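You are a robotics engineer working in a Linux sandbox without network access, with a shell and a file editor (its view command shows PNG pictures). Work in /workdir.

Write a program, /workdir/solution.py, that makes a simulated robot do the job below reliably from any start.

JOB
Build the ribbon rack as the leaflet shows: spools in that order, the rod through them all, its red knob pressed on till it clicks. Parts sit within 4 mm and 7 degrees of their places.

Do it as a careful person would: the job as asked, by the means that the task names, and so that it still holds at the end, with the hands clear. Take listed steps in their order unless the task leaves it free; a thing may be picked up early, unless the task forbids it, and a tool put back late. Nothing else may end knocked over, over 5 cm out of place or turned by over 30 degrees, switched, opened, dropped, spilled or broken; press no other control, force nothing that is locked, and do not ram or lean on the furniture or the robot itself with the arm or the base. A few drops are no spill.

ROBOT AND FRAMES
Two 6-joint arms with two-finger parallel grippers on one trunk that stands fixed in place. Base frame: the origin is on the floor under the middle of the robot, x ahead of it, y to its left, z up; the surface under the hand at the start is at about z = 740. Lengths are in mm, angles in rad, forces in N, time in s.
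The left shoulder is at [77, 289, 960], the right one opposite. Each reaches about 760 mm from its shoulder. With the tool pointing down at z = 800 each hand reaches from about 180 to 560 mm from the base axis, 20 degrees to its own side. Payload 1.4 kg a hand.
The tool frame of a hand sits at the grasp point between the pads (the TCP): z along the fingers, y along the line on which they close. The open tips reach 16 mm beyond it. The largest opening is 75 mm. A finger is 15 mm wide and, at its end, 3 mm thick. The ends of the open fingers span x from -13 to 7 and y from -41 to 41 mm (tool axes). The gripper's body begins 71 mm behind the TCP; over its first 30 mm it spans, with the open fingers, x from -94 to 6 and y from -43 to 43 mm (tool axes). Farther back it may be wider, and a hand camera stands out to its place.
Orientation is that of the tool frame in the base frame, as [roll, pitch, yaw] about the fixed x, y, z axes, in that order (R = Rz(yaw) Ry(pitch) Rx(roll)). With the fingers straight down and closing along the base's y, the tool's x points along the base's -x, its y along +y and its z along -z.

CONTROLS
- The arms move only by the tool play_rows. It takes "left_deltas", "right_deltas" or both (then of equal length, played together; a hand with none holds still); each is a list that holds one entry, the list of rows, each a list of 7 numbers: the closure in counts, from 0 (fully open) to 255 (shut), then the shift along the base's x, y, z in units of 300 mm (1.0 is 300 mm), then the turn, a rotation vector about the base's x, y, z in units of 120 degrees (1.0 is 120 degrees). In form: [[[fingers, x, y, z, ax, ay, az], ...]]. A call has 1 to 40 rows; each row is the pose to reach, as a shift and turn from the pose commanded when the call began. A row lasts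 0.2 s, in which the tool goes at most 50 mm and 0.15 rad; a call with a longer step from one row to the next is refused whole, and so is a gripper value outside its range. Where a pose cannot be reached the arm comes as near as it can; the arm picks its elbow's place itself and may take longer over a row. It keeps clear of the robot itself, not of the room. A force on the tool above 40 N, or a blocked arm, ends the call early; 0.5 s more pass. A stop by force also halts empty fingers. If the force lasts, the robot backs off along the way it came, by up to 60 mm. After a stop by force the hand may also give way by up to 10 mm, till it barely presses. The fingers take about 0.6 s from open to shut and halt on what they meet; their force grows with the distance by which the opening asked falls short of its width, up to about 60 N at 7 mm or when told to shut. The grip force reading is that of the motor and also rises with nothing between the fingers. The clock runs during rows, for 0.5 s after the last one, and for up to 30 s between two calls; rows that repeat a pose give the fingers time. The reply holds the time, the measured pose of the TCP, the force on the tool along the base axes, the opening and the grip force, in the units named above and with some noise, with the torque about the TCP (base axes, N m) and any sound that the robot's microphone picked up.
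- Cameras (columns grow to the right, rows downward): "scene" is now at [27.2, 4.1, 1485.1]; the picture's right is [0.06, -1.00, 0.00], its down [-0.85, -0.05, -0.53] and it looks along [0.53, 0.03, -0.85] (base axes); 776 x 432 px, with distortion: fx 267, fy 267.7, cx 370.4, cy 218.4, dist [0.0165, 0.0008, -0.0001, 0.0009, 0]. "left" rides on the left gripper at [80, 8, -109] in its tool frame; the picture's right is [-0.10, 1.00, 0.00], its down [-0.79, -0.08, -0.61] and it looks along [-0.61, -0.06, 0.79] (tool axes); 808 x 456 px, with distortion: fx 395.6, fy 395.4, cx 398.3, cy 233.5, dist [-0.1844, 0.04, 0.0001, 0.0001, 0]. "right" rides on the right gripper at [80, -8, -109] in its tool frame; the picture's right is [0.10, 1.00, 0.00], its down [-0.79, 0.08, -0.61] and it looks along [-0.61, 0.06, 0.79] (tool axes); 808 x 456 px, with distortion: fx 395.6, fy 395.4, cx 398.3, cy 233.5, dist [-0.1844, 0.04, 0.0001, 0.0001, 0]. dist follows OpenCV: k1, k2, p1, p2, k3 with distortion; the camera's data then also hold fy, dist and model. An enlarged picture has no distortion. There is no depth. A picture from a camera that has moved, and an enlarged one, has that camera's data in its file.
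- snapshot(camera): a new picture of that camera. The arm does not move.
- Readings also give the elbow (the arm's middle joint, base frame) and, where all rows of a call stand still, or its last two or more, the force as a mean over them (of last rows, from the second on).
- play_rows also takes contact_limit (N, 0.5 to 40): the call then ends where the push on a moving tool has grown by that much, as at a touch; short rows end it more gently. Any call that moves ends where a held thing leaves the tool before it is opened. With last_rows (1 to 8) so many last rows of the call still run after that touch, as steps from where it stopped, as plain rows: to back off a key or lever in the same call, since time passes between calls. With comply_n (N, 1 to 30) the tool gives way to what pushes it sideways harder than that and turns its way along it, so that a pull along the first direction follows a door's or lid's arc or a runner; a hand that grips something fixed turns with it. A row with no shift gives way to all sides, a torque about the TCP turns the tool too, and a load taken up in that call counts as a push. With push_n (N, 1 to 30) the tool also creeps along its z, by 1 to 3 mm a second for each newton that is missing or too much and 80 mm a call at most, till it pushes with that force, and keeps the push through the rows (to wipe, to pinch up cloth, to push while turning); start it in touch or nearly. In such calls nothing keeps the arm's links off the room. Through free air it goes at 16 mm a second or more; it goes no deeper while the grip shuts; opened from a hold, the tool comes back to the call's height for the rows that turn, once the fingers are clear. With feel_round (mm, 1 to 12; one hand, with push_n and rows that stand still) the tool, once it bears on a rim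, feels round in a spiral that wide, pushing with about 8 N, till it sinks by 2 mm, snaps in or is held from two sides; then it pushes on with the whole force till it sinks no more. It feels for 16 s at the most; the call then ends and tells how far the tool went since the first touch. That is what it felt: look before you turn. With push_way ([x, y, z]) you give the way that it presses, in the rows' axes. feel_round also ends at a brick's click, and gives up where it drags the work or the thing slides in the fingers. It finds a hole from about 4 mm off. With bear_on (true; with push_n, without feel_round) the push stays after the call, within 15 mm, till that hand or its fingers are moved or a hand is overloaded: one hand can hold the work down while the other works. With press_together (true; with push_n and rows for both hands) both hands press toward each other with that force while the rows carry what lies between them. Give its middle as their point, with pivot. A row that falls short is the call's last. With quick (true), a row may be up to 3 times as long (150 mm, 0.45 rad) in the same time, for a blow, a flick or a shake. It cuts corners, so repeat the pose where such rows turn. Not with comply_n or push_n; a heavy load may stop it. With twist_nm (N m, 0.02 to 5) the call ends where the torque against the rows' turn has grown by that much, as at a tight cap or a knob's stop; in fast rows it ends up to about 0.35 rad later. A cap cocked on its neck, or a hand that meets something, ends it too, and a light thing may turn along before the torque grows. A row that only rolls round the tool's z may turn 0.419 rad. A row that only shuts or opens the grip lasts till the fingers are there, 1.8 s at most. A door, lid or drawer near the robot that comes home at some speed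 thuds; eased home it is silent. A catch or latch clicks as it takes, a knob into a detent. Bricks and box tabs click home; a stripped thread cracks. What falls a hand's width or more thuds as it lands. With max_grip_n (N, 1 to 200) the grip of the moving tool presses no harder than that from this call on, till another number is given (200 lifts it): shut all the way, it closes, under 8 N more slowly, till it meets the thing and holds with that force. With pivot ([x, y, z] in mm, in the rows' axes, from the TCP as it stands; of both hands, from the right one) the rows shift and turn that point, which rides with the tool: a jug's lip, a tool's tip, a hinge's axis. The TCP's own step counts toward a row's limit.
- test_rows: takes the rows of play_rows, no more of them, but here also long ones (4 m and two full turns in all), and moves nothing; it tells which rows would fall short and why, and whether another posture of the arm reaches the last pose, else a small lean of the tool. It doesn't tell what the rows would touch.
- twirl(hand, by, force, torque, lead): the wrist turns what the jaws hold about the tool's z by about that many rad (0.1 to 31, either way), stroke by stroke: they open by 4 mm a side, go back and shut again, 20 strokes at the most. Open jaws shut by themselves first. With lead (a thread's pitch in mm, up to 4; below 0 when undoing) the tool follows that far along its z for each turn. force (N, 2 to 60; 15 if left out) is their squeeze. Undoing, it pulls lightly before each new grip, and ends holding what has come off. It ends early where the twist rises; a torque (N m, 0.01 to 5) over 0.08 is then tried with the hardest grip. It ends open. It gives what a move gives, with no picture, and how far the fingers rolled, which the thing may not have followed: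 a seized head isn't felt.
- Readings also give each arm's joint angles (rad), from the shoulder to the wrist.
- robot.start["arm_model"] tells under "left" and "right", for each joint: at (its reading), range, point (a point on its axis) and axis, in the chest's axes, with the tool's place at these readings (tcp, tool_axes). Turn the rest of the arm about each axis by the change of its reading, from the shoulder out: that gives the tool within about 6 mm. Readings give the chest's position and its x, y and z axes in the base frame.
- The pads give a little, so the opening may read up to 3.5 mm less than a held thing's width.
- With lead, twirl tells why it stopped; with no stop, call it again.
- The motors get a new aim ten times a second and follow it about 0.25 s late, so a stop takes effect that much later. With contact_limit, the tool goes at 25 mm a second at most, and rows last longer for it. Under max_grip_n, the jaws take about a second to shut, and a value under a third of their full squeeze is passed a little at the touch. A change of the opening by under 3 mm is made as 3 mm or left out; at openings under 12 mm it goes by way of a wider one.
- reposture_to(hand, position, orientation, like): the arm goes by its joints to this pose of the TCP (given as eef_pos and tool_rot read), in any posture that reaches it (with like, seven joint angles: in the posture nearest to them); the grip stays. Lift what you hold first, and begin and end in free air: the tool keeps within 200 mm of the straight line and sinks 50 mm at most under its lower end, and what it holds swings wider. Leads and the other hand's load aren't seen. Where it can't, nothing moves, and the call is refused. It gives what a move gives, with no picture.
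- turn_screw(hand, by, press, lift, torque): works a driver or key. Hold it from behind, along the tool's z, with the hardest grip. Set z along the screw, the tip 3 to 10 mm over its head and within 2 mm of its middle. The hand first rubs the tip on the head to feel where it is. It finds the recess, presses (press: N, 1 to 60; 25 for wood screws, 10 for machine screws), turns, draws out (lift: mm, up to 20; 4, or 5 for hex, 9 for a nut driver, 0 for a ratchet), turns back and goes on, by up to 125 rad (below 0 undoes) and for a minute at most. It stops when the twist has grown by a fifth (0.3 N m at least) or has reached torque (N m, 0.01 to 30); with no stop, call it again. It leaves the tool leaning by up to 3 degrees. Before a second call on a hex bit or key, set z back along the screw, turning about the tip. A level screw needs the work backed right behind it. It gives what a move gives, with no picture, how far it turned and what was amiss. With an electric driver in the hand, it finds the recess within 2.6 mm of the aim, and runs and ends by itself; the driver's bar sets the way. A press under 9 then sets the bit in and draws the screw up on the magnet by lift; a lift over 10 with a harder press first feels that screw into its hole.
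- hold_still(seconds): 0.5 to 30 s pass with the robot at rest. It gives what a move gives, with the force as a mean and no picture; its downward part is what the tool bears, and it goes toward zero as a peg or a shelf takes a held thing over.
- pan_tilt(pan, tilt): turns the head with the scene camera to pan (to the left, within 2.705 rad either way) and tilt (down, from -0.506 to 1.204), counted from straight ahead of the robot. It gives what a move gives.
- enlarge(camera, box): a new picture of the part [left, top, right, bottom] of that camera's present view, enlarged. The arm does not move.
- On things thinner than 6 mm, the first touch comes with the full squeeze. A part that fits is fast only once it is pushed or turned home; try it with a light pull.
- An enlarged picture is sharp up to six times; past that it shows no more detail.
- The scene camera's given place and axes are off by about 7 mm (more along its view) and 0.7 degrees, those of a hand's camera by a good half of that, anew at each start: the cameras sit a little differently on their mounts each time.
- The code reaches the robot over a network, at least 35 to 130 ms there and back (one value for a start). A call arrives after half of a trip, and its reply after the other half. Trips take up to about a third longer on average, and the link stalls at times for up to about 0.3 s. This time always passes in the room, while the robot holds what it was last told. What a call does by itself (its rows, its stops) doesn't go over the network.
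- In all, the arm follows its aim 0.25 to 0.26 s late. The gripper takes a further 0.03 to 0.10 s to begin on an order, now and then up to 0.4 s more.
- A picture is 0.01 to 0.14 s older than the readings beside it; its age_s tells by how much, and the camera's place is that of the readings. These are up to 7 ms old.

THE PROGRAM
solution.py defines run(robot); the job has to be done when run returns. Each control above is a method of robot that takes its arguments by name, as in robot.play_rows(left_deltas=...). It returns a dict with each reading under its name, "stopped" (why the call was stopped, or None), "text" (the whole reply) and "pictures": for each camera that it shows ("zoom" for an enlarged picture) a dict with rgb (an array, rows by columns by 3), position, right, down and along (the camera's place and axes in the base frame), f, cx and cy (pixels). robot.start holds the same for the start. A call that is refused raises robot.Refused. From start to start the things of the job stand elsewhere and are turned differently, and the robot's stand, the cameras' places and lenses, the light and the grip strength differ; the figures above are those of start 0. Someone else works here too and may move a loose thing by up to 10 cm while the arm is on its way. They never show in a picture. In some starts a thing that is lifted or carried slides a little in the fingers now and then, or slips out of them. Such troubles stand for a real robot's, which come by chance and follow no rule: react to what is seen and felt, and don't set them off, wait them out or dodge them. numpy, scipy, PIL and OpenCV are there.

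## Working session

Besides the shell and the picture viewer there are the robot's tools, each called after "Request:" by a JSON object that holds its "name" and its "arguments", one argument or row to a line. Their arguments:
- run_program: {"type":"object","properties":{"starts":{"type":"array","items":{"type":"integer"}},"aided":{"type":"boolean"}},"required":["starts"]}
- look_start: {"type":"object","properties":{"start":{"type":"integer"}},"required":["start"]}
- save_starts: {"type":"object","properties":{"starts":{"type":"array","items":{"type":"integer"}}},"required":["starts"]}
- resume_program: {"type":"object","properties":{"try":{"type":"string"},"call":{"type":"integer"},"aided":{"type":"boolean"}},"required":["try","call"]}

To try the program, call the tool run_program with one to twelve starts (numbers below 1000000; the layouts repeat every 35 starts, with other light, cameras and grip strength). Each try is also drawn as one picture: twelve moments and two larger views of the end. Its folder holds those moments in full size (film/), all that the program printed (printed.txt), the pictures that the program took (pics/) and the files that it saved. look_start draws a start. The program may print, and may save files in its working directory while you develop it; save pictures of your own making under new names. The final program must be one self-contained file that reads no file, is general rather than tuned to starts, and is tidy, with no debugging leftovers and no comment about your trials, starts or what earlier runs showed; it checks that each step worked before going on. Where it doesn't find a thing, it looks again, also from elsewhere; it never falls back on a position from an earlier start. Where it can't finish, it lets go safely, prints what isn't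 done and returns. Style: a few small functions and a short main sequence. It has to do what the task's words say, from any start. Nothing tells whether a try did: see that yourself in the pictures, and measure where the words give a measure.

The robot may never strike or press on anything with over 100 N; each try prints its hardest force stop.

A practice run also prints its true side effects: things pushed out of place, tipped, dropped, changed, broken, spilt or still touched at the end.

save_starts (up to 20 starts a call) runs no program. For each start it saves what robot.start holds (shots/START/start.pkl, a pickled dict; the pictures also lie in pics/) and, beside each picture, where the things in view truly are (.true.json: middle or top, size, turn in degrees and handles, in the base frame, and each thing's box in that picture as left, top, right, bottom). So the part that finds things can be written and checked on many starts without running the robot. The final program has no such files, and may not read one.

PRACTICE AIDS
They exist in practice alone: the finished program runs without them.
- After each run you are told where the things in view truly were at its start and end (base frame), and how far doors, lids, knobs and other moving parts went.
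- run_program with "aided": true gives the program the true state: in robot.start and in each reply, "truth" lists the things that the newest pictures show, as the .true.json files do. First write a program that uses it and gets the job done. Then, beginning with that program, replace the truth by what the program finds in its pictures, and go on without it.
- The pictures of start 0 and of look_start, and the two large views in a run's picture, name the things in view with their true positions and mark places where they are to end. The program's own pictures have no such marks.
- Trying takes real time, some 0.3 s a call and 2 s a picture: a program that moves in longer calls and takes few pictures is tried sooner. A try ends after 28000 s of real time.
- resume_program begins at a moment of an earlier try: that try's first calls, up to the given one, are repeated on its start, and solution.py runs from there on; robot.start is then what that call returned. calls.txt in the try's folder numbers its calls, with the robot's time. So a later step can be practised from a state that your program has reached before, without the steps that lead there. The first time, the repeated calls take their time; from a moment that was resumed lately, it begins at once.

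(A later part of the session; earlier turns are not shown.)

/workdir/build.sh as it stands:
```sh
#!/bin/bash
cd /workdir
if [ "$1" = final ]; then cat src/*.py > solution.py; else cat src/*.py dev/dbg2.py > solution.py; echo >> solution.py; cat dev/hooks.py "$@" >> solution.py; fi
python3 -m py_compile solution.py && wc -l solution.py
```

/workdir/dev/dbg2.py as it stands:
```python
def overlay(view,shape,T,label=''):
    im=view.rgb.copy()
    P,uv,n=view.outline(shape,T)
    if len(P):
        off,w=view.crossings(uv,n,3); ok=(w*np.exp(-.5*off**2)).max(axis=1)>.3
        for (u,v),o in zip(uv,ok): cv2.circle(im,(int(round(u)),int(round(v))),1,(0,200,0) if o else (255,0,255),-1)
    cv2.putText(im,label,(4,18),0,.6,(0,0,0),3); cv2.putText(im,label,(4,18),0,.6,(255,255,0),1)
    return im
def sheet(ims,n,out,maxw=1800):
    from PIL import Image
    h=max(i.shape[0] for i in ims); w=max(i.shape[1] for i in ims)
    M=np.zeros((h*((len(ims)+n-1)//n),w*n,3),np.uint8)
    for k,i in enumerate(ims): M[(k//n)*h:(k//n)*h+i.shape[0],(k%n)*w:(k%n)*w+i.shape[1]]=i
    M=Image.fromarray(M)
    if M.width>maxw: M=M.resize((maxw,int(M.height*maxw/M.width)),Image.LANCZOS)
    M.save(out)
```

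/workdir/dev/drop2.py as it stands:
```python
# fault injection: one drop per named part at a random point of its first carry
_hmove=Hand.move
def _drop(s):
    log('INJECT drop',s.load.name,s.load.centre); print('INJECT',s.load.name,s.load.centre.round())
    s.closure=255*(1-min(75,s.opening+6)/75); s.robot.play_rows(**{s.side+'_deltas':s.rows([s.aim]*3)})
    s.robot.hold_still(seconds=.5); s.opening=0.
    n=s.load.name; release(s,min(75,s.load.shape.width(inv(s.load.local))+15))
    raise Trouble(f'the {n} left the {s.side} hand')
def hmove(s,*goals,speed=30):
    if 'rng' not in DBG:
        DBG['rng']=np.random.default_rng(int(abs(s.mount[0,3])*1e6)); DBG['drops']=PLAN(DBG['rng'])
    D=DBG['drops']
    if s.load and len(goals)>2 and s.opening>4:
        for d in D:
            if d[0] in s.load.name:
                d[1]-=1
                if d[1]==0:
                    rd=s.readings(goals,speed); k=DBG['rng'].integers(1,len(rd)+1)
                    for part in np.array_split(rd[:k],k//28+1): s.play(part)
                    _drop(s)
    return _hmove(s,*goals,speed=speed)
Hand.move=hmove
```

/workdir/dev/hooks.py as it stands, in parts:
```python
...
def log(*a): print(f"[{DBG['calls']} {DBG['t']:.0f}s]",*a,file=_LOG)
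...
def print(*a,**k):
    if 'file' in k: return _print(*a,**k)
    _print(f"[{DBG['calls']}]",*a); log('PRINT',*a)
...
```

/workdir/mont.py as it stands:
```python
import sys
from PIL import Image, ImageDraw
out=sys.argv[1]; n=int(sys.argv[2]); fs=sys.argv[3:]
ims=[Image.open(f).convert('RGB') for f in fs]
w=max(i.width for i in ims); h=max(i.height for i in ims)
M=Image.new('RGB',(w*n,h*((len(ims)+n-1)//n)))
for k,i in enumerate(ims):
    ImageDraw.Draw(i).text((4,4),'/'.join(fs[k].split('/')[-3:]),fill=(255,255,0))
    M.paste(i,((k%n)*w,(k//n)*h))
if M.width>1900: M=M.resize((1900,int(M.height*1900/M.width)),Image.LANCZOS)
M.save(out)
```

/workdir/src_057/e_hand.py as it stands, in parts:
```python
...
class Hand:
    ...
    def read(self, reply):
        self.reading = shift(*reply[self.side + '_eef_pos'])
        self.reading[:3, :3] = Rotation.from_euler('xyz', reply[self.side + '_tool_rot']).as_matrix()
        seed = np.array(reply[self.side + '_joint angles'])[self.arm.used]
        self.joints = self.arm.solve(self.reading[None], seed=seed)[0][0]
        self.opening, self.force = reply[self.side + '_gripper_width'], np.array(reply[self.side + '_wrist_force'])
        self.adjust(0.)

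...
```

Request:
{"name": "run_program", "arguments": {
  "starts": [105,106,107,108,109,110,111,112,113,114,115,116],
  "aided": true
}}

```text
start 105: the program ran to its end; ended at 677 s after 580 calls; force stops 0; side effects: none; picture: runs/058_start105/film.png
truly, at the start (base frame, mm): ribbon rack base middle [451.0, -31.0, 759.0], turned -150.0 degrees; red ribbon spool middle [429.0, 216.0, 773.0], turned -6.0 degrees; yellow ribbon spool middle [310.0, 329.0, 773.0], turned -6.0 degrees; teal ribbon spool middle [439.0, 315.0, 773.0], turned -6.0 degrees; purple ribbon spool middle [300.0, 230.0, 773.0], turned -6.0 degrees; white rack end middle [464.0, -261.0, 781.0], turned -104.0 degrees; white rack end middle [450.0, -319.0, 781.0], turned -104.0 degrees; wooden ribbon rod middle [315.0, -281.0, 760.0], turned -100.0 degrees; red end knob middle [388.0, -366.0, 754.0], turned -104.0 degrees; ribbon spool tray middle [369.0, 273.0, 749.0], turned -96.0 degrees; ribbon rod tray middle [384.0, -298.0, 748.0], turned -104.0 degrees; iron type holder middle [590.0, 240.0, 750.0], turned -90.0 degrees; roller handle middle [590.0, -261.0, 765.0], turned -90.0 degrees
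truly, at the end (base frame, mm): ribbon rack base middle [409.0, -39.0, 759.0], turned -90.0 degrees; red ribbon spool middle [409.0, 3.0, 788.0], turned -180.0 degrees; yellow ribbon spool middle [409.0, -25.0, 788.0], turned 0.0 degrees; teal ribbon spool middle [409.0, -54.0, 788.0], turned 180.0 degrees; purple ribbon spool middle [409.0, -81.0, 787.0], turned 180.0 degrees; white rack end middle [409.0, -98.0, 781.0], turned -90.0 degrees; white rack end middle [409.0, 20.0, 781.0], turned -90.0 degrees; wooden ribbon rod middle [409.0, -38.0, 787.0], turned 0.0 degrees; red end knob middle [409.0, -113.0, 787.0], turned -180.0 degrees; ribbon rod tray middle [384.0, -298.0, 748.0], turned -104.0 degrees; ribbon spool tray middle [370.0, 273.0, 749.0], turned -96.0 degrees
[58] Trouble: the base is not where it was expected.
[579] VERDICT good [0.6 0.5 1.  0.6 1.  1.1 0.  0. ]

start 106: the program ran to its end; ended at 628 s after 536 calls; force stops 0; side effects: none; picture: runs/058_start106/film.png
truly, at the start (base frame, mm): ribbon rack base middle [442.0, 114.0, 759.0], turned -41.0 degrees; red ribbon spool middle [435.0, 385.0, 773.0], turned 5.0 degrees; yellow ribbon spool middle [297.0, 474.0, 773.0], turned 5.0 degrees; teal ribbon spool middle [427.0, 484.0, 773.0], turned 5.0 degrees; purple ribbon spool middle [305.0, 374.0, 773.0], turned 5.0 degrees; white rack end middle [461.0, -95.0, 781.0], turned -84.0 degrees; white rack end middle [467.0, -155.0, 781.0], turned -84.0 degrees; wooden ribbon rod middle [328.0, -164.0, 760.0], turned -81.0 degrees; red end knob middle [424.0, -220.0, 754.0], turned -84.0 degrees; ribbon rod tray middle [397.0, -157.0, 748.0], turned -84.0 degrees; ribbon spool tray middle [366.0, 429.0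, 749.0], turned -85.0 degrees; roller handle middle [590.0, -111.0, 765.0], turned -90.0 degrees; iron type holder middle [590.0, 390.0, 750.0], turned -90.0 degrees
truly, at the end (base frame, mm): ribbon rack base middle [422.0, 110.0, 759.0], turned -70.0 degrees; red ribbon spool middle [407.0, 150.0, 787.0], turned -160.0 degrees; yellow ribbon spool middle [417.0, 123.0, 788.0], turned 20.0 degrees; teal ribbon spool middle [427.0, 97.0, 788.0], turned 20.0 degrees; purple ribbon spool middle [437.0, 71.0, 788.0], turned -160.0 degrees; white rack end middle [443.0, 55.0, 781.0], turned -70.0 degrees; white rack end middle [401.0, 165.0, 781.0], turned -70.0 degrees; wooden ribbon rod middle [421.0, 111.0, 787.0], turned 21.0 degrees; red end knob middle [448.0, 40.0, 787.0], turned -160.0 degrees; ribbon spool tray middle [366.0, 429.0, 749.0], turned -85.0 degrees; iron type holder middle [590.0, 390.0, 750.0], turned -90.0 degrees; ribbon rod tray middle [397.0, -157.0, 748.0], turned -84.0 degrees
[535] VERDICT good [0.7 0.6 0.6 1.1 1.2 1.1 0.9 0.9]

start 107: the program ran to its end; ended at 573 s after 513 calls; force stops 0; side effects: none; picture: runs/058_start107/film.png
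truly, at the start (base frame, mm): ribbon rack base middle [554.0, -60.0, 759.0], turned -158.0 degrees; red ribbon spool middle [568.0, 232.0, 773.0], turned 4.0 degrees; yellow ribbon spool middle [432.0, 323.0, 773.0], turned 4.0 degrees; teal ribbon spool middle [561.0, 332.0, 773.0], turned 4.0 degrees; purple ribbon spool middle [438.0, 223.0, 773.0], turned 4.0 degrees; white rack end middle [598.0, -234.0, 781.0], turned -95.0 degrees; white rack end middle [593.0, -294.0, 781.0], turned -95.0 degrees; wooden ribbon rod middle [454.0, -276.0, 760.0], turned -92.0 degrees; red end knob middle [538.0, -349.0, 754.0], turned -95.0 degrees; ribbon spool tray middle [500.0, 277.0, 749.0], turned -86.0 degrees; ribbon rod tray middle [524.0, -282.0, 748.0], turned -95.0 degrees
truly, at the end (base frame, mm): ribbon rack base middle [425.0, -16.0, 759.0], turned -81.0 degrees; red ribbon spool middle [418.0, 26.0, 787.0], turned 9.0 degrees; yellow ribbon spool middle [423.0, -2.0, 787.0], turned 9.0 degrees; teal ribbon spool middle [427.0, -30.0, 787.0], turned -171.0 degrees; purple ribbon spool middle [432.0, -57.0, 787.0], turned 9.0 degrees; white rack end middle [434.0, -74.0, 781.0], turned -81.0 degrees; white rack end middle [415.0, 42.0, 781.0], turned -81.0 degrees; wooden ribbon rod middle [425.0, -15.0, 787.0], turned -171.0 degrees; red end knob middle [437.0, -90.0, 787.0], turned -170.0 degrees; ribbon spool tray middle [499.0, 277.0, 749.0], turned -86.0 degrees; ribbon rod tray middle [523.0, -282.0, 748.0], turned -95.0 degrees
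[417] Trouble: the knob is not where it was expected.
[512] VERDICT good [0.6 0.5 0.5 1.1 1.  1.1 0.4 0.8]

start 108: the program ran to its end; ended at 651 s after 549 calls; force stops 0; side effects: none; picture: runs/058_start108/film.png
truly, at the start (base frame, mm): ribbon rack base middle [401.0, 59.0, 759.0], turned 110.0 degrees; red ribbon spool middle [410.0, 274.0, 773.0], turned -2.0 degrees; yellow ribbon spool middle [284.0, 378.0, 773.0], turned -2.0 degrees; teal ribbon spool middle [414.0, 373.0, 773.0], turned -2.0 degrees; purple ribbon spool middle [280.0, 278.0, 773.0], turned -2.0 degrees; white rack end middle [428.0, -211.0, 781.0], turned -86.0 degrees; white rack end middle [433.0, -271.0, 781.0], turned -86.0 degrees; wooden ribbon rod middle [293.0, -277.0, 760.0], turned -82.0 degrees; red end knob middle [388.0, -335.0, 754.0], turned -86.0 degrees; ribbon spool tray middle [347.0, 326.0, 749.0], turned -92.0 degrees; iron type holder middle [590.0, 290.0, 750.0], turned -90.0 degrees; ribbon rod tray middle [363.0, -272.0, 748.0], turned -86.0 degrees; roller handle middle [590.0, -211.0, 765.0], turned -90.0 degrees
truly, at the end (base frame, mm): ribbon rack base middle [411.0, -16.0, 759.0], turned -82.0 degrees; red ribbon spool middle [405.0, 25.0, 787.0], turned 8.0 degrees; yellow ribbon spool middle [409.0, -3.0, 788.0], turned 8.0 degrees; teal ribbon spool middle [413.0, -30.0, 787.0], turned 8.0 degrees; purple ribbon spool middle [417.0, -58.0, 788.0], turned -171.0 degrees; white rack end middle [420.0, -75.0, 781.0], turned -82.0 degrees; white rack end middle [402.0, 42.0, 781.0], turned -82.0 degrees; wooden ribbon rod middle [411.0, -15.0, 787.0], turned -171.0 degrees; red end knob middle [423.0, -90.0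, 787.0], turned -172.0 degrees; ribbon spool tray middle [347.0, 326.0, 749.0], turned -92.0 degrees; ribbon rod tray middle [363.0, -272.0, 748.0], turned -86.0 degrees; iron type holder middle [590.0, 290.0, 750.0], turned -90.0 degrees
[51] Trouble: the base is not where it was expected.
[548] VERDICT good [1.1 1.1 0.5 0.5 1.  1.9 1.  0.9]

start 109: the program ran to its end; ended at 622 s after 509 calls; force stops 0; side effects: none; picture: runs/058_start109/film.png
truly, at the start (base frame, mm): ribbon rack base middle [452.0, 99.0, 759.0], turned 7.0 degrees; red ribbon spool middle [467.0, 321.0, 773.0], turned 0.0 degrees; yellow ribbon spool middle [336.0, 420.0, 773.0], turned 0.0 degrees; teal ribbon spool middle [466.0, 421.0, 773.0], turned 0.0 degrees; purple ribbon spool middle [337.0, 320.0, 773.0], turned 0.0 degrees; white rack end middle [477.0, -175.0, 781.0], turned -84.0 degrees; white rack end middle [483.0, -235.0, 781.0], turned -84.0 degrees; wooden ribbon rod middle [343.0, -244.0, 760.0], turned -81.0 degrees; red end knob middle [439.0, -299.0, 754.0], turned -84.0 degrees; ribbon spool tray middle [401.0, 370.0, 749.0], turned -90.0 degrees; ribbon rod tray middle [413.0, -237.0, 748.0], turned -84.0 degrees; iron type holder middle [640.0, 340.0, 750.0], turned -90.0 degrees
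truly, at the end (base frame, mm): ribbon rack base middle [423.0, 16.0, 759.0], turned -80.0 degrees; red ribbon spool middle [416.0, 58.0, 788.0], turned -174.0 degrees; yellow ribbon spool middle [420.0, 30.0, 788.0], turned -170.0 degrees; teal ribbon spool middle [425.0, 3.0, 787.0], turned 10.0 degrees; purple ribbon spool middle [430.0, -25.0, 788.0], turned 10.0 degrees; white rack end middle [433.0, -42.0, 781.0], turned -80.0 degrees; white rack end middle [413.0, 75.0, 781.0], turned -80.0 degrees; wooden ribbon rod middle [423.0, 18.0, 787.0], turned 10.0 degrees; red end knob middle [436.0, -57.0, 787.0], turned -170.0 degrees; ribbon spool tray middle [401.0, 370.0, 749.0], turned -90.0 degrees; ribbon rod tray middle [413.0, -237.0, 748.0], turned -84.0 degrees
[408] Trouble: the knob is not where it was expected.
[508] VERDICT good [0.7 0.7 1.1 1.  1.4 1.1 0.3 0.9]

start 110: the program ran to its end; ended at 718 s after 609 calls; force stops 0; side effects: none; picture: runs/058_start110/film.png
truly, at the start (base frame, mm): ribbon rack base middle [558.0, 28.0, 759.0], turned 60.0 degrees; red ribbon spool middle [586.0, 231.0, 773.0], turned 4.0 degrees; yellow ribbon spool middle [450.0, 321.0, 773.0], turned 4.0 degrees; teal ribbon spool middle [579.0, 331.0, 773.0], turned 4.0 degrees; purple ribbon spool middle [457.0, 222.0, 773.0], turned 4.0 degrees; white rack end middle [587.0, -192.0, 781.0], turned -98.0 degrees; white rack end middle [579.0, -252.0, 781.0], turned -98.0 degrees; wooden ribbon rod middle [441.0, -228.0, 760.0], turned -94.0 degrees; red end knob middle [522.0, -305.0, 754.0], turned -98.0 degrees; ribbon spool tray middle [518.0, 276.0, 749.0], turned -86.0 degrees; ribbon rod tray middle [510.0, -238.0, 748.0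], turned -98.0 degrees
truly, at the end (base frame, mm): ribbon rack base middle [449.0, 27.0, 759.0], turned -80.0 degrees; red ribbon spool middle [442.0, 68.0, 787.0], turned 10.0 degrees; yellow ribbon spool middle [447.0, 41.0, 788.0], turned 10.0 degrees; teal ribbon spool middle [451.0, 13.0, 788.0], turned -170.0 degrees; purple ribbon spool middle [456.0, -15.0, 787.0], turned 10.0 degrees; white rack end middle [459.0, -32.0, 781.0], turned -80.0 degrees; white rack end middle [439.0, 85.0, 781.0], turned -80.0 degrees; wooden ribbon rod middle [449.0, 28.0, 787.0], turned 10.0 degrees; red end knob middle [462.0, -47.0, 787.0], turned -170.0 degrees; ribbon spool tray middle [518.0, 276.0, 749.0], turned -86.0 degrees; ribbon rod tray middle [510.0, -238.0, 748.0], turned -98.0 degrees
[608] VERDICT good [1.  0.7 0.7 0.7 1.  1.2 0.9 0.3]

start 111: the program ran to its end; ended at 593 s after 516 calls; force stops 0; side effects: none; picture: runs/058_start111/film.png
truly, at the start (base frame, mm): ribbon rack base middle [477.0, 141.0, 759.0], turned 160.0 degrees; red ribbon spool middle [484.0, 339.0, 773.0], turned -4.0 degrees; yellow ribbon spool middle [360.0, 446.0, 773.0], turned -4.0 degrees; teal ribbon spool middle [490.0, 438.0, 773.0], turned -4.0 degrees; purple ribbon spool middle [354.0, 347.0, 773.0], turned -4.0 degrees; white rack end middle [473.0, -111.0, 781.0], turned -77.0 degrees; white rack end middle [487.0, -170.0, 781.0], turned -77.0 degrees; wooden ribbon rod middle [349.0, -197.0, 760.0], turned -74.0 degrees; red end knob middle [452.0, -240.0, 754.0], turned -77.0 degrees; ribbon spool tray middle [422.0, 392.0, 749.0], turned -94.0 degrees; ribbon rod tray middle [417.0, -181.0, 748.0], turned -77.0 degrees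; iron type holder middle [640.0, 340.0, 750.0], turned -90.0 degrees
truly, at the end (base frame, mm): ribbon rack base middle [393.0, 80.0, 759.0], turned -70.0 degrees; red ribbon spool middle [379.0, 120.0, 788.0], turned 21.0 degrees; yellow ribbon spool middle [389.0, 93.0, 788.0], turned 20.0 degrees; teal ribbon spool middle [398.0, 67.0, 787.0], turned 20.0 degrees; purple ribbon spool middle [408.0, 41.0, 788.0], turned 20.0 degrees; white rack end middle [414.0, 25.0, 781.0], turned -70.0 degrees; white rack end middle [373.0, 136.0, 781.0], turned -70.0 degrees; wooden ribbon rod middle [393.0, 82.0, 787.0], turned -159.0 degrees; red end knob middle [420.0, 11.0, 787.0], turned -160.0 degrees; ribbon spool tray middle [422.0, 392.0, 749.0], turned -94.0 degrees; ribbon rod tray middle [417.0, -181.0, 748.0], turned -77.0 degrees
[515] VERDICT good [0.7 1.  0.6 1.1 1.5 2.1 0.9 0.6]

start 112: the program ran to its end; ended at 629 s after 534 calls; force stops 0; side effects: none; picture: runs/058_start112/film.png
truly, at the start (base frame, mm): ribbon rack base middle [489.0, 58.0, 759.0], turned 65.0 degrees; red ribbon spool middle [463.0, 252.0, 773.0], turned 0.0 degrees; yellow ribbon spool middle [333.0, 351.0, 773.0], turned 0.0 degrees; teal ribbon spool middle [463.0, 352.0, 773.0], turned 0.0 degrees; purple ribbon spool middle [333.0, 251.0, 773.0], turned 0.0 degrees; white rack end middle [492.0, -227.0, 781.0], turned -95.0 degrees; white rack end middle [487.0, -287.0, 781.0], turned -95.0 degrees; wooden ribbon rod middle [348.0, -269.0, 760.0], turned -92.0 degrees; red end knob middle [432.0, -342.0, 754.0], turned -95.0 degrees; ribbon rod tray middle [418.0, -276.0, 748.0], turned -95.0 degrees; ribbon spool tray middle [398.0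, 302.0, 749.0], turned -90.0 degrees; roller handle middle [640.0, -211.0, 765.0], turned -90.0 degrees; iron type holder middle [640.0, 290.0, 750.0], turned -90.0 degrees
truly, at the end (base frame, mm): ribbon rack base middle [404.0, -10.0, 759.0], turned -80.0 degrees; red ribbon spool middle [397.0, 31.0, 787.0], turned 10.0 degrees; yellow ribbon spool middle [402.0, 4.0, 787.0], turned 10.0 degrees; teal ribbon spool middle [407.0, -25.0, 787.0], turned 10.0 degrees; purple ribbon spool middle [412.0, -52.0, 788.0], turned 10.0 degrees; white rack end middle [415.0, -69.0, 781.0], turned -80.0 degrees; white rack end middle [394.0, 48.0, 781.0], turned -80.0 degrees; wooden ribbon rod middle [405.0, -9.0, 787.0], turned 10.0 degrees; red end knob middle [418.0, -84.0, 787.0], turned -170.0 degrees; ribbon spool tray middle [398.0, 302.0, 749.0], turned -90.0 degrees; ribbon rod tray middle [418.0, -276.0, 748.0], turned -95.0 degrees
[533] VERDICT good [1.  0.7 1.3 0.9 1.5 1.6 1.2 0.3]

start 113: the program ran to its end; ended at 593 s after 527 calls; force stops 0; side effects: none; picture: runs/058_start113/film.png
truly, at the start (base frame, mm): ribbon rack base middle [506.0, 45.0, 759.0], turned 142.0 degrees; yellow ribbon spool middle [406.0, 357.0, 773.0], turned 1.0 degrees; teal ribbon spool middle [536.0, 360.0, 773.0], turned 1.0 degrees; purple ribbon spool middle [409.0, 257.0, 773.0], turned 1.0 degrees; white rack end middle [563.0, -189.0, 781.0], turned -88.0 degrees; white rack end middle [566.0, -249.0, 781.0], turned -88.0 degrees; wooden ribbon rod middle [426.0, -250.0, 760.0], turned -84.0 degrees; red end knob middle [518.0, -311.0, 754.0], turned -88.0 degrees; ribbon spool tray middle [472.0, 308.0, 749.0], turned -89.0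 degrees; ribbon rod tray middle [496.0, -247.0, 748.0], turned -88.0 degrees
truly, at the end (base frame, mm): ribbon rack base middle [402.0, 5.0, 759.0], turned -79.0 degrees; red ribbon spool middle [394.0, 46.0, 787.0], turned 11.0 degrees; yellow ribbon spool middle [399.0, 19.0, 788.0], turned -169.0 degrees; teal ribbon spool middle [404.0, -9.0, 787.0], turned 11.0 degrees; purple ribbon spool middle [409.0, -36.0, 788.0], turned 11.0 degrees; white rack end middle [413.0, -53.0, 781.0], turned -79.0 degrees; white rack end middle [391.0, 63.0, 781.0], turned -79.0 degrees; wooden ribbon rod middle [402.0, 6.0, 787.0], turned -169.0 degrees; red end knob middle [416.0, -68.0, 787.0], turned -169.0 degrees; ribbon spool tray middle [472.0, 308.0, 749.0], turned -89.0 degrees; ribbon rod tray middle [496.0, -247.0, 748.0], turned -88.0 degrees
[526] VERDICT good [0.8 0.6 0.9 1.3 1.  1.  0.3 0.3]

start 114: the program ran to its end; ended at 635 s after 539 calls; force stops 0; side effects: none; picture: runs/058_start114/film.png
truly, at the start (base frame, mm): ribbon rack base middle [437.0, 91.0, 759.0], turned -8.0 degrees; red ribbon spool middle [485.0, 273.0, 773.0], turned -4.0 degrees; yellow ribbon spool middle [362.0, 382.0, 773.0], turned -4.0 degrees; teal ribbon spool middle [492.0, 373.0, 773.0], turned -4.0 degrees; purple ribbon spool middle [355.0, 282.0, 773.0], turned -4.0 degrees; white rack end middle [505.0, -115.0, 781.0], turned -83.0 degrees; white rack end middle [512.0, -174.0, 781.0], turned -83.0 degrees; wooden ribbon rod middle [373.0, -187.0, 760.0], turned -80.0 degrees; red end knob middle [470.0, -240.0, 754.0], turned -83.0 degrees; ribbon spool tray middle [423.0, 327.0, 749.0], turned -94.0 degrees; ribbon rod tray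 middle [442.0, -178.0, 748.0], turned -83.0 degrees; iron type holder middle [640.0, 290.0, 750.0], turned -90.0 degrees
truly, at the end (base frame, mm): ribbon rack base middle [428.0, 76.0, 759.0], turned -69.0 degrees; red ribbon spool middle [413.0, 115.0, 788.0], turned 28.0 degrees; yellow ribbon spool middle [423.0, 89.0, 788.0], turned -159.0 degrees; teal ribbon spool middle [433.0, 62.0, 787.0], turned 21.0 degrees; purple ribbon spool middle [442.0, 37.0, 788.0], turned -159.0 degrees; white rack end middle [448.0, 21.0, 781.0], turned -69.0 degrees; white rack end middle [407.0, 131.0, 781.0], turned -69.0 degrees; wooden ribbon rod middle [427.0, 77.0, 787.0], turned 21.0 degrees; red end knob middle [454.0, 6.0, 787.0], turned -159.0 degrees; ribbon spool tray middle [423.0, 327.0, 749.0], turned -94.0 degrees; ribbon rod tray middle [442.0, -178.0, 748.0], turned -83.0 degrees
[538] VERDICT good [0.8 0.5 1.  1.4 1.2 1.3 1.1 0.2]

start 115: the program ran to its end; ended at 531 s after 475 calls; force stops 0; side effects: none; picture: runs/058_start115/film.png
truly, at the start (base frame, mm): ribbon rack base middle [464.0, 31.0, 759.0], turned 63.0 degrees; red ribbon spool middle [480.0, 233.0, 773.0], turned 5.0 degrees; yellow ribbon spool middle [342.0, 322.0, 773.0], turned 5.0 degrees; teal ribbon spool middle [471.0, 332.0, 773.0], turned 5.0 degrees; purple ribbon spool middle [350.0, 222.0, 773.0], turned 5.0 degrees; white rack end middle [496.0, -196.0, 781.0], turned -79.0 degrees; white rack end middle [508.0, -255.0, 781.0], turned -79.0 degrees; wooden ribbon rod middle [369.0, -276.0, 760.0], turned -76.0 degrees; red end knob middle [470.0, -323.0, 754.0], turned -79.0 degrees; ribbon spool tray middle [411.0, 277.0, 749.0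], turned -85.0 degrees; ribbon rod tray middle [438.0, -263.0, 748.0], turned -79.0 degrees; iron type holder middle [640.0, 240.0, 750.0], turned -90.0 degrees
truly, at the end (base frame, mm): ribbon rack base middle [392.0, -16.0, 759.0], turned -80.0 degrees; red ribbon spool middle [385.0, 25.0, 788.0], turned 13.0 degrees; yellow ribbon spool middle [390.0, -2.0, 787.0], turned 10.0 degrees; teal ribbon spool middle [395.0, -30.0, 787.0], turned 10.0 degrees; purple ribbon spool middle [400.0, -57.0, 787.0], turned 10.0 degrees; white rack end middle [402.0, -74.0, 781.0], turned -80.0 degrees; white rack end middle [382.0, 42.0, 781.0], turned -80.0 degrees; wooden ribbon rod middle [392.0, -15.0, 787.0], turned 11.0 degrees; red end knob middle [406.0, -90.0, 787.0], turned -170.0 degrees; ribbon spool tray middle [410.0, 277.0, 749.0], turned -85.0 degrees; ribbon rod tray middle [438.0, -263.0, 748.0], turned -79.0 degrees
[474] VERDICT good [1.  0.7 0.7 1.1 1.  1.6 0.3 0.3]

start 116: the program ran to its end; ended at 600 s after 515 calls; force stops 0; side effects: none; picture: runs/058_start116/film.png
truly, at the start (base frame, mm): ribbon rack base middle [466.0, 34.0, 759.0], turned -165.0 degrees; red ribbon spool middle [505.0, 249.0, 773.0], turned -1.0 degrees; yellow ribbon spool middle [377.0, 351.0, 773.0], turned -1.0 degrees; teal ribbon spool middle [507.0, 349.0, 773.0], turned -1.0 degrees; purple ribbon spool middle [375.0, 251.0, 773.0], turned -1.0 degrees; white rack end middle [521.0, -189.0, 781.0], turned -81.0 degrees; white rack end middle [530.0, -248.0, 781.0], turned -81.0 degrees; wooden ribbon rod middle [391.0, -265.0, 760.0], turned -78.0 degrees; red end knob middle [491.0, -315.0, 754.0], turned -81.0 degrees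; ribbon spool tray middle [441.0, 300.0, 749.0], turned -91.0 degrees; ribbon rod tray middle [461.0, -254.0, 748.0], turned -81.0 degrees
truly, at the end (base frame, mm): ribbon rack base middle [401.0, -12.0, 759.0], turned -80.0 degrees; red ribbon spool middle [394.0, 29.0, 788.0], turned -174.0 degrees; yellow ribbon spool middle [399.0, 2.0, 788.0], turned 10.0 degrees; teal ribbon spool middle [404.0, -26.0, 788.0], turned 10.0 degrees; purple ribbon spool middle [409.0, -53.0, 787.0], turned 10.0 degrees; white rack end middle [412.0, -70.0, 781.0], turned -80.0 degrees; white rack end middle [390.0, 46.0, 781.0], turned -80.0 degrees; wooden ribbon rod middle [401.0, -10.0, 787.0], turned -169.0 degrees; red end knob middle [415.0, -85.0, 787.0], turned -169.0 degrees; ribbon spool tray middle [442.0, 300.0, 749.0], turned -91.0 degrees; ribbon rod tray middle [461.0, -254.0, 748.0], turned -81.0 degrees
[514] VERDICT good [1.  0.7 0.7 1.1 1.4 1.5 0.8 0.8]
```

```bash
cd /workdir && grep -n "red spool" runs/058_start114/log.txt | tail -3; n=$(grep "head red spool" runs/058_start114/log.txt | tail -1 | awk '{print $4}'); c=$(grep "head red spool" runs/058_start114/log.txt | tail -1 | tr -d '[' | awk '{print $1}'); ls runs/058_start114/pics | tail -34 | head -12; python3 mont.py /tmp/m.png 2 runs/058_start114/looks/$n.jpg runs/058_start114/looks/$((n-1)).jpg
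```

```text
246:[213 256s]   = offset ('red spool', array([-0.9,  0.2, -0.9,  0. ,  0.2,  0.2]))
511:[530 629s]  look 260 head red spool ok 0.84 0.28 [ 0.6 -1.2 -0.3  0.4  0.2  0.2] chi 1
512:[530 629s]   = offset ('red spool', array([ 0.4,  0.3, -1. ,  0. ,  0.6,  0.4]))
548_zoom.json
548_zoom.png
549_zoom.json
549_zoom.png
574_zoom.json
574_zoom.png
575_zoom.json
575_zoom.png
576_zoom.json
576_zoom.png
577_zoom.json
577_zoom.png
```

View /tmp/m.png

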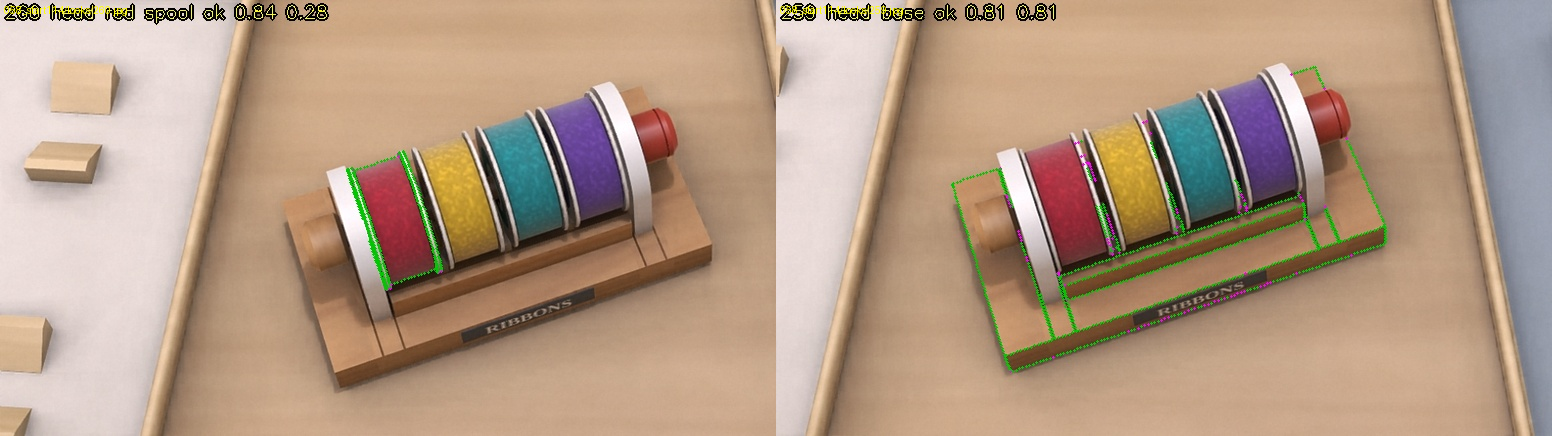

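```bash
cd /workdir && for s in 105 108 107 109; do echo == $s; grep -B5 -A70 "PRINT Trouble" runs/058_start$s/log.txt | grep -E "PRINT|look .* (knob|base)|fetch" | cut -c1-130 | head -6; done; python3 - <<'EOF'
import glob,re
for f in sorted(glob.glob('/workdir/runs/058*/log.txt')):
    L=open(f).read()
    print(f[-16:-8],'FAIL looks:',[(m[0],m[1],m[2]) for m in re.findall(r'look \d+ (left|right) (.*?) FAIL (\S+)',L)], 'STOP',L.count('STOP'),'SLID',L.count('SLID'))
EOF
```

```text
== 105
[55 69s]  look 30 right base FAIL 0.16 0.14 [ 0.8 -8.2  0.3 -0.6  0.3 -0.1] chi 64
[58 77s] PRINT Trouble: the base is not where it was expected.
[62 79s]  look 31 head base ok 0.77 0.77 [10.9  1.8  0.3  0.  -0.   0.8] chi 0
== 108
[48 63s]  look 22 right base FAIL 0.06 0.06 [-7.8 -6.5 -5.4 -0.9  1.   0.1] chi 33
[51 72s] PRINT Trouble: the base is not where it was expected.
[55 74s]  look 23 head base ok 0.74 0.74 [ 2.4 -0.5  0.2  0.1  0.1 -0.6] chi 0
== 107
[411 458s] >> fetch right knob  45
[415 465s]  look 212 right knob ok 0.78 0.24 [-3.5 -0.4  1.9 -1.4 -0.2  0.1] chi 1
[417 466s]  look 213 right knob FAIL -0.10 -0.18 [ 3.  -1.3  6.8  0.2 -0.8  1. ] chi 25
[417 466s] PRINT Trouble: the knob is not where it was expected.
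[423 479s]  look 214 head base ok 0.82 0.82 [24.5 -4.3  0.5 -0.   0.   1.9] chi 1
[424 479s]  look 215 head knob ok 0.78 0.62 [ 5.8 -3.9 -1.5  0.6  0.2 -0. ] chi 0
== 109
[402 493s] >> fetch right knob  45
[406 500s]  look 204 right knob ok 0.86 0.23 [-3.7 -0.4  2.2 -1.2 -0.   0.2] chi 1
[408 502s]  look 205 right knob FAIL 0.07 0.06 [ 3.3  0.2  3.8  0.2 -0.6  0.4] chi 7
[408 502s] PRINT Trouble: the knob is not where it was expected.
[414 514s]  look 206 head base ok 0.81 0.81 [24.  -1.3  0.4 -0.   0.  -6.3] chi 1
[415 514s]  look 207 head knob ok 0.83 0.61 [ 5.4 -3.6 -1.5  0.7  0.7  0. ] chi 0
start105 FAIL looks: [('right', 'base', '0.16'), ('right', 'purple spool', '0.00'), ('right', 'purple spool', '0.00')] STOP 0 SLID 4
start106 FAIL looks: [] STOP 1 SLID 5
start107 FAIL looks: [('right', 'purple spool', '0.31'), ('right', 'knob', '-0.10')] STOP 1 SLID 3
start108 FAIL looks: [('right', 'base', '0.06'), ('right', 'purple spool', '0.01')] STOP 1 SLID 8
start109 FAIL looks: [('left', 'end', '0.26'), ('left', 'base', '0.49'), ('right', 'knob', '0.07')] STOP 2 SLID 5
start110 FAIL looks: [('right', 'base', '0.50'), ('right', 'end', '0.50'), ('right', 'base', '0.47'), ('right', 'end', '0.46'), ('right', 'base', '0.44'), ('right', 'end', '0.43'), ('right', 'base', '0.42'), ('right', 'end', '0.44'), ('right', 'purple spool', '0.00')] STOP 1 SLID 5
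start111 FAIL looks: [] STOP 1 SLID 2
start112 FAIL looks: [] STOP 1 SLID 5
start113 FAIL looks: [] STOP 2 SLID 3
start114 FAIL looks: [('right', 'purple spool', '0.00')] STOP 0 SLID 2
start115 FAIL looks: [('left', 'end', '0.41'), ('left', 'end', '0.35')] STOP 1 SLID 4
start116 FAIL looks: [] STOP 1 SLID 6
```

```bash
cd /workdir && grep -n -B3 -A3 "right base FAIL" runs/058_start110/log.txt | cut -c1-140 | head -40; f=$(grep -E "right (base|end) FAIL" runs/058_start110/log.txt | awk '{printf "runs/058_start110/looks/%03d.jpg\n",$4}' | sed -n '1,2p;7,8p'); python3 mont.py /tmp/m.png 2 $f
```

```text
307-[204 258s]   = offset ('end', array([-0.3, -0. ,  0.5,  0.1,  0.1,  0.1]))
308-[205 258s]  look 99 left base ok 0.72 0.39 [ 0.3  0.5  0.3  0.  -0.   0.1] chi 3
309-[206 258s]  look 100 left end ok 0.75 0.75 [ 0.2  0.9 -4.5  0.2 -0.3 -0.2] chi 19
310:[207 258s]  look 101 right base FAIL 0.50 0.50 [-1.4  1.3 -5.2  0.2  0.3 -0.3] chi 246
311-[208 258s]  look 102 right end FAIL 0.50 0.50 [ 0.1 -0.1 -0.   0.4  0.1 -0.1] chi 3
312-[208 258s]   = offset ('end', array([-0.9, -0. , -4.1,  0.3,  0.2, -0.2]))
313-[209 263s]   = offset ('end', array([ 0.4, -0.1, -0.5, -0. , -0.2, -0.1]))
314-[210 263s]  look 103 left base ok 0.74 0.74 [-0.1  0.3  0.3  0.1 -0.   0. ] chi 2
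315-[211 263s]  look 104 left end ok 0.81 0.81 [-0.1 -0.5 -0.8 -0.3 -0.2  0.1] chi 2
316:[212 263s]  look 105 right base FAIL 0.47 0.47 [-0.9  0.1 -5.6  0.1  0.3 -0.2] chi 261
317-[213 263s]  look 106 right end FAIL 0.46 0.46 [-0.  -0.2  0.   0.1  0.1 -0.2] chi 2
318-[213 263s]   = offset ('end', array([ 0.9, -0.3, -1.3,  0.1, -0.5, -0.1]))
319-[214 267s]   = offset ('end', array([ 0.3,  0.2, -0.1,  0.1, -0.1, -0.1]))
320-[215 267s]  look 107 left base ok 0.76 0.76 [-0.1  0.2  0.2  0.  -0.   0. ] chi 2
321-[216 267s]  look 108 left end ok 0.82 0.82 [-0.3 -0.2 -0.5 -0.1 -0.1  0. ] chi 1
322:[217 267s]  look 109 right base FAIL 0.44 0.44 [-1.   0.  -5.6  0.   0.3 -0.2] chi 270
323-[218 267s]  look 110 right end FAIL 0.43 0.43 [-0.  -0.2  0.  -0.   0.  -0.2] chi 2
324-[218 267s]   = offset ('end', array([ 0.5, -0. , -0.7,  0.1, -0.3, -0.1]))
325-[219 272s]   = offset ('end', array([ 1.5, -0.9, -0.7,  0.1, -0.2,  0. ]))
326-[220 274s]   = offset ('end', array([ 0.3,  0.3,  0.2, -0.3,  0.1, -0.1]))
327-[221 274s]  look 111 left base ok 0.76 0.76 [-0.1  0.2  0.2  0.   0.   0. ] chi 1
328-[222 274s]  look 112 left end ok 0.84 -0.04 [ 0.2  0.1  0.  -0.1 -0.1  0. ] chi 0
329:[223 274s]  look 113 right base FAIL 0.42 0.42 [-0.9 -0.  -5.6 -0.   0.2 -0.2] chi 277
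330-[224 274s]  look 114 right end FAIL 0.44 0.44 [-0.  -0.2  0.  -0.   0.  -0.2] chi 2
331-[224 274s]   = offset ('end', array([ 0.3,  0.5,  0.2, -0.2, -0. , -0.1]))
332-[225 278s]    call {'contact_limit': 20} F [[-0.7, 0.1, 1.0]]
```

View /tmp/m.png

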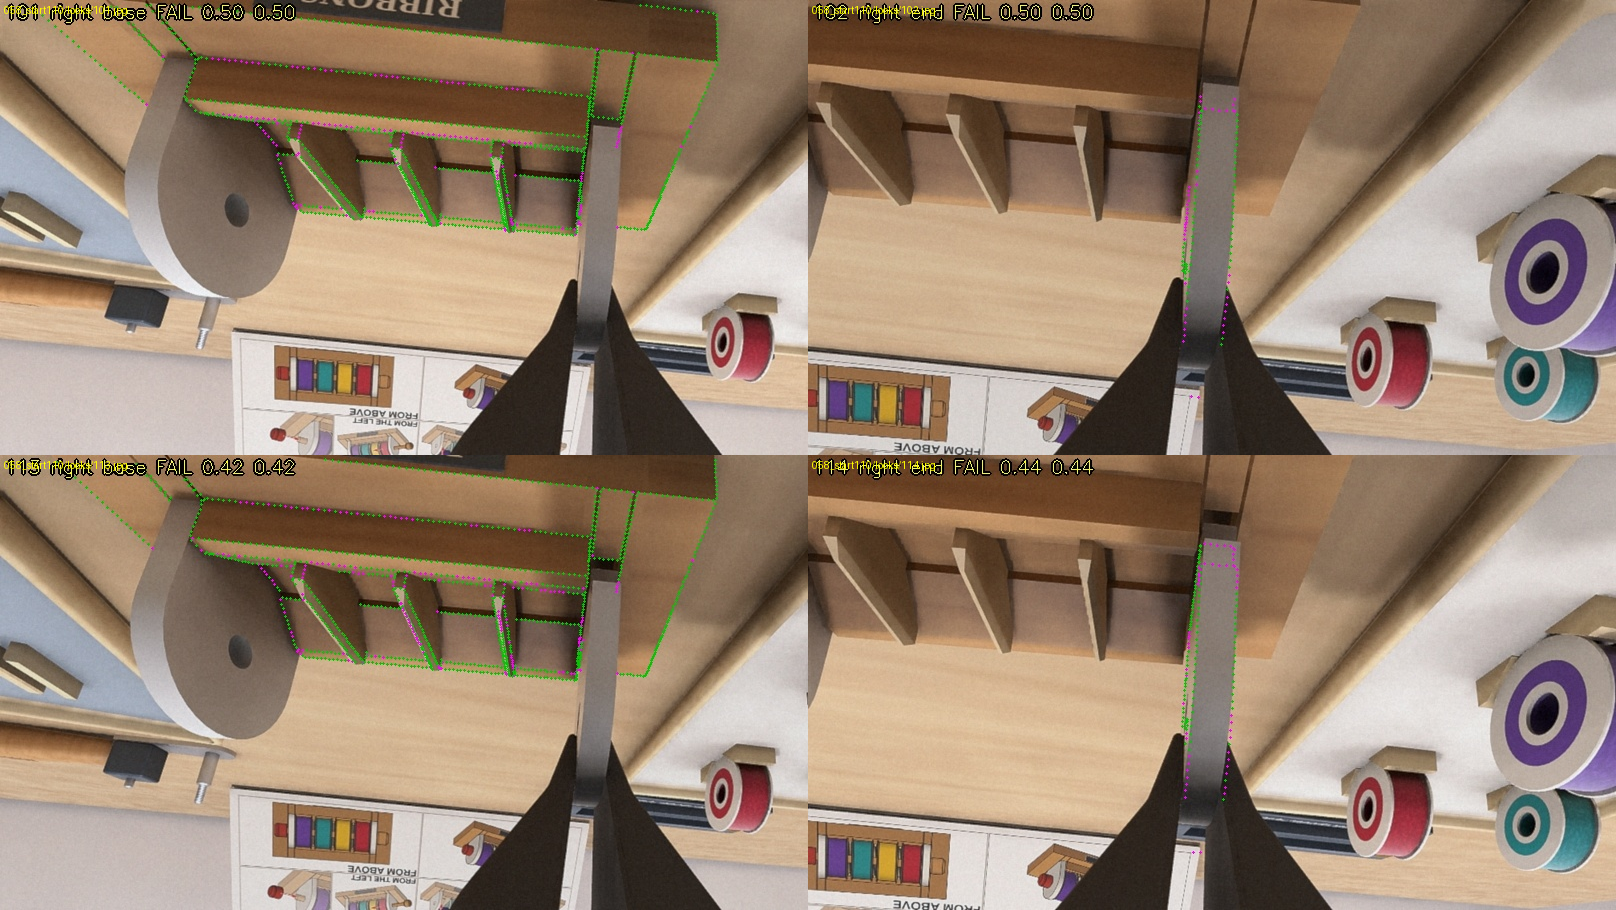

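```bash
cd /workdir && sed -n 286,312p runs/058_start110/log.txt | cut -c1-150;  sed -n 332,345p runs/058_start110/log.txt | cut -c1-150
```

```text
[185 236s]   = offset ('end', array([-1.1,  0.1,  0.2,  0.2,  0.1, -0.2]))
[186 238s]   = offset ('end', array([-0.2,  0.7,  0.9,  0.2,  0.2, -0.1]))
[187 238s]  look 89 left base ok 0.70 0.70 [ 0.2  0.5  0.4  0.  -0.   0.1] chi 13
[188 238s]  look 90 left end ok 0.71 -0.01 [ 1.1 -1.2 -1.2 -0.2 -0.  -0.5] chi 5
[189 238s]  look 91 right base ok 0.73 0.44 [ 0.8 -1.5 -0.7 -0.1 -0.  -0.5] chi 20
[190 238s]  look 92 right end ok 0.60 0.60 [-0.   0.1 -0.   0.3  0.   0.3] chi 7
[190 238s]   = offset ('end', array([-0.2,  0.9,  0.5,  0.2,  0.2, -0.1]))
[191 242s]   = offset ('end', array([-0.3, -0. ,  0. ,  0.1,  0.2,  0. ]))
[192 242s]  look 93 left base ok 0.73 0.73 [0.2 0.4 0.3 0.  0.  0.1] chi 9
[193 242s]  look 94 left end ok 0.66 0.66 [ 0.9 -0.9 -0.2 -0.1 -0.1 -0.4] chi 5
[194 242s]  look 95 right base ok 0.73 0.73 [ 0.6 -0.8 -0.1 -0.  -0.1 -0.3] chi 13
[195 242s]  look 96 right end ok 0.62 0.62 [-0.   0.1  0.   0.3  0.   0.3] chi 7
[195 242s]   = offset ('end', array([-0.2,  0.2,  0.3,  0.1,  0.2,  0. ]))
[196 246s]    call {'contact_limit': 20} F [[-7.0, -3.4, 14.1]]
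[196 246s]   = offset ('end', array([ 0.3,  0.7,  8.9,  0.8, -0.3,  0.1]))
[198 247s]  look 97 left end ok 0.81 0.35 [-0.2  0.1 -1.  -0.7 -0.1 -1.2] chi 4
[199 247s]  look 98 right end ok 0.56 0.56 [ 0.6 -0.7  0.1  0.3  0.  -0.6] chi 10
[200 250s]   = offset ('end', array([ 1.5, -0.9,  1.1, -0. , -0.2,  0.1]))
[201 252s]   = offset ('end', array([ 0.5, -0.9, -0.8, -0.3, -0.4,  0.1]))
[202 254s]   = offset ('end', array([-0.2,  0.8,  0.3, -0.1, -0.3,  0. ]))
[203 256s]   = offset ('end', array([0.1, 0.9, 1.7, 0. , 0.1, 0.1]))
[204 258s]   = offset ('end', array([-0.3, -0. ,  0.5,  0.1,  0.1,  0.1]))
[205 258s]  look 99 left base ok 0.72 0.39 [ 0.3  0.5  0.3  0.  -0.   0.1] chi 3
[206 258s]  look 100 left end ok 0.75 0.75 [ 0.2  0.9 -4.5  0.2 -0.3 -0.2] chi 19
[207 258s]  look 101 right base FAIL 0.50 0.50 [-1.4  1.3 -5.2  0.2  0.3 -0.3] chi 246
[208 258s]  look 102 right end FAIL 0.50 0.50 [ 0.1 -0.1 -0.   0.4  0.1 -0.1] chi 3
[208 258s]   = offset ('end', array([-0.9, -0. , -4.1,  0.3,  0.2, -0.2]))
[225 278s]    call {'contact_limit': 20} F [[-0.7, 0.1, 1.0]]
[225 278s]   = offset ('end', array([-0.2, -0.4,  0.6, -0.2,  0.1,  0.1]))
[226 280s]    call {'contact_limit': 20} F [[-4.5, -3.7, 12.7]]
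[227 281s]    call {'contact_limit': 40} F [[-1.4, -1.0, 3.8]]
[231 285s]  look 115 left base ok 0.75 0.75 [-0.   0.3  0.2  0.  -0.   0. ] chi 1
[232 285s]  look 116 left end ok 0.81 0.25 [ 0.1  0.6  0.5  0.2  0.2 -0. ] chi 1
[233 285s]  look 117 right base ok 0.70 0.25 [-0.   0.6 -5.7 -0.2  0.  -0.1] chi 19
[234 285s]  look 118 right end ok 0.70 -0.49 [ 0.2 -0.6 -0.5  0.1  0.1 -0.4] chi 3
[234 285s]   = offset ('end', array([-0.2,  0.3,  0. , -0.1, -0. , -0.2]))
[234 285s] >> fit_spool 0
[236 294s]   = choose ('left', 'red spool', 1.65, 'z', array([  2.,  -2., -10.]), 'yaw', -88, 'to', array([440.4,  70.5, 788. ]), array([  2., -10.,  
[236 294s] >> fetch left red spool  75
[240 301s]      tint red 0.4
[240 301s]      pinned 0.78 522
```

```bash
cd /workdir && cat > /tmp/p.py <<'EOF'
def PLAN(r): return [['rod',r.integers(1,3)]] if r.random()<.5 else [['knob',1]]
EOF
./build.sh dev/drop2.py /tmp/p.py
```

```text
1625 solution.py
```

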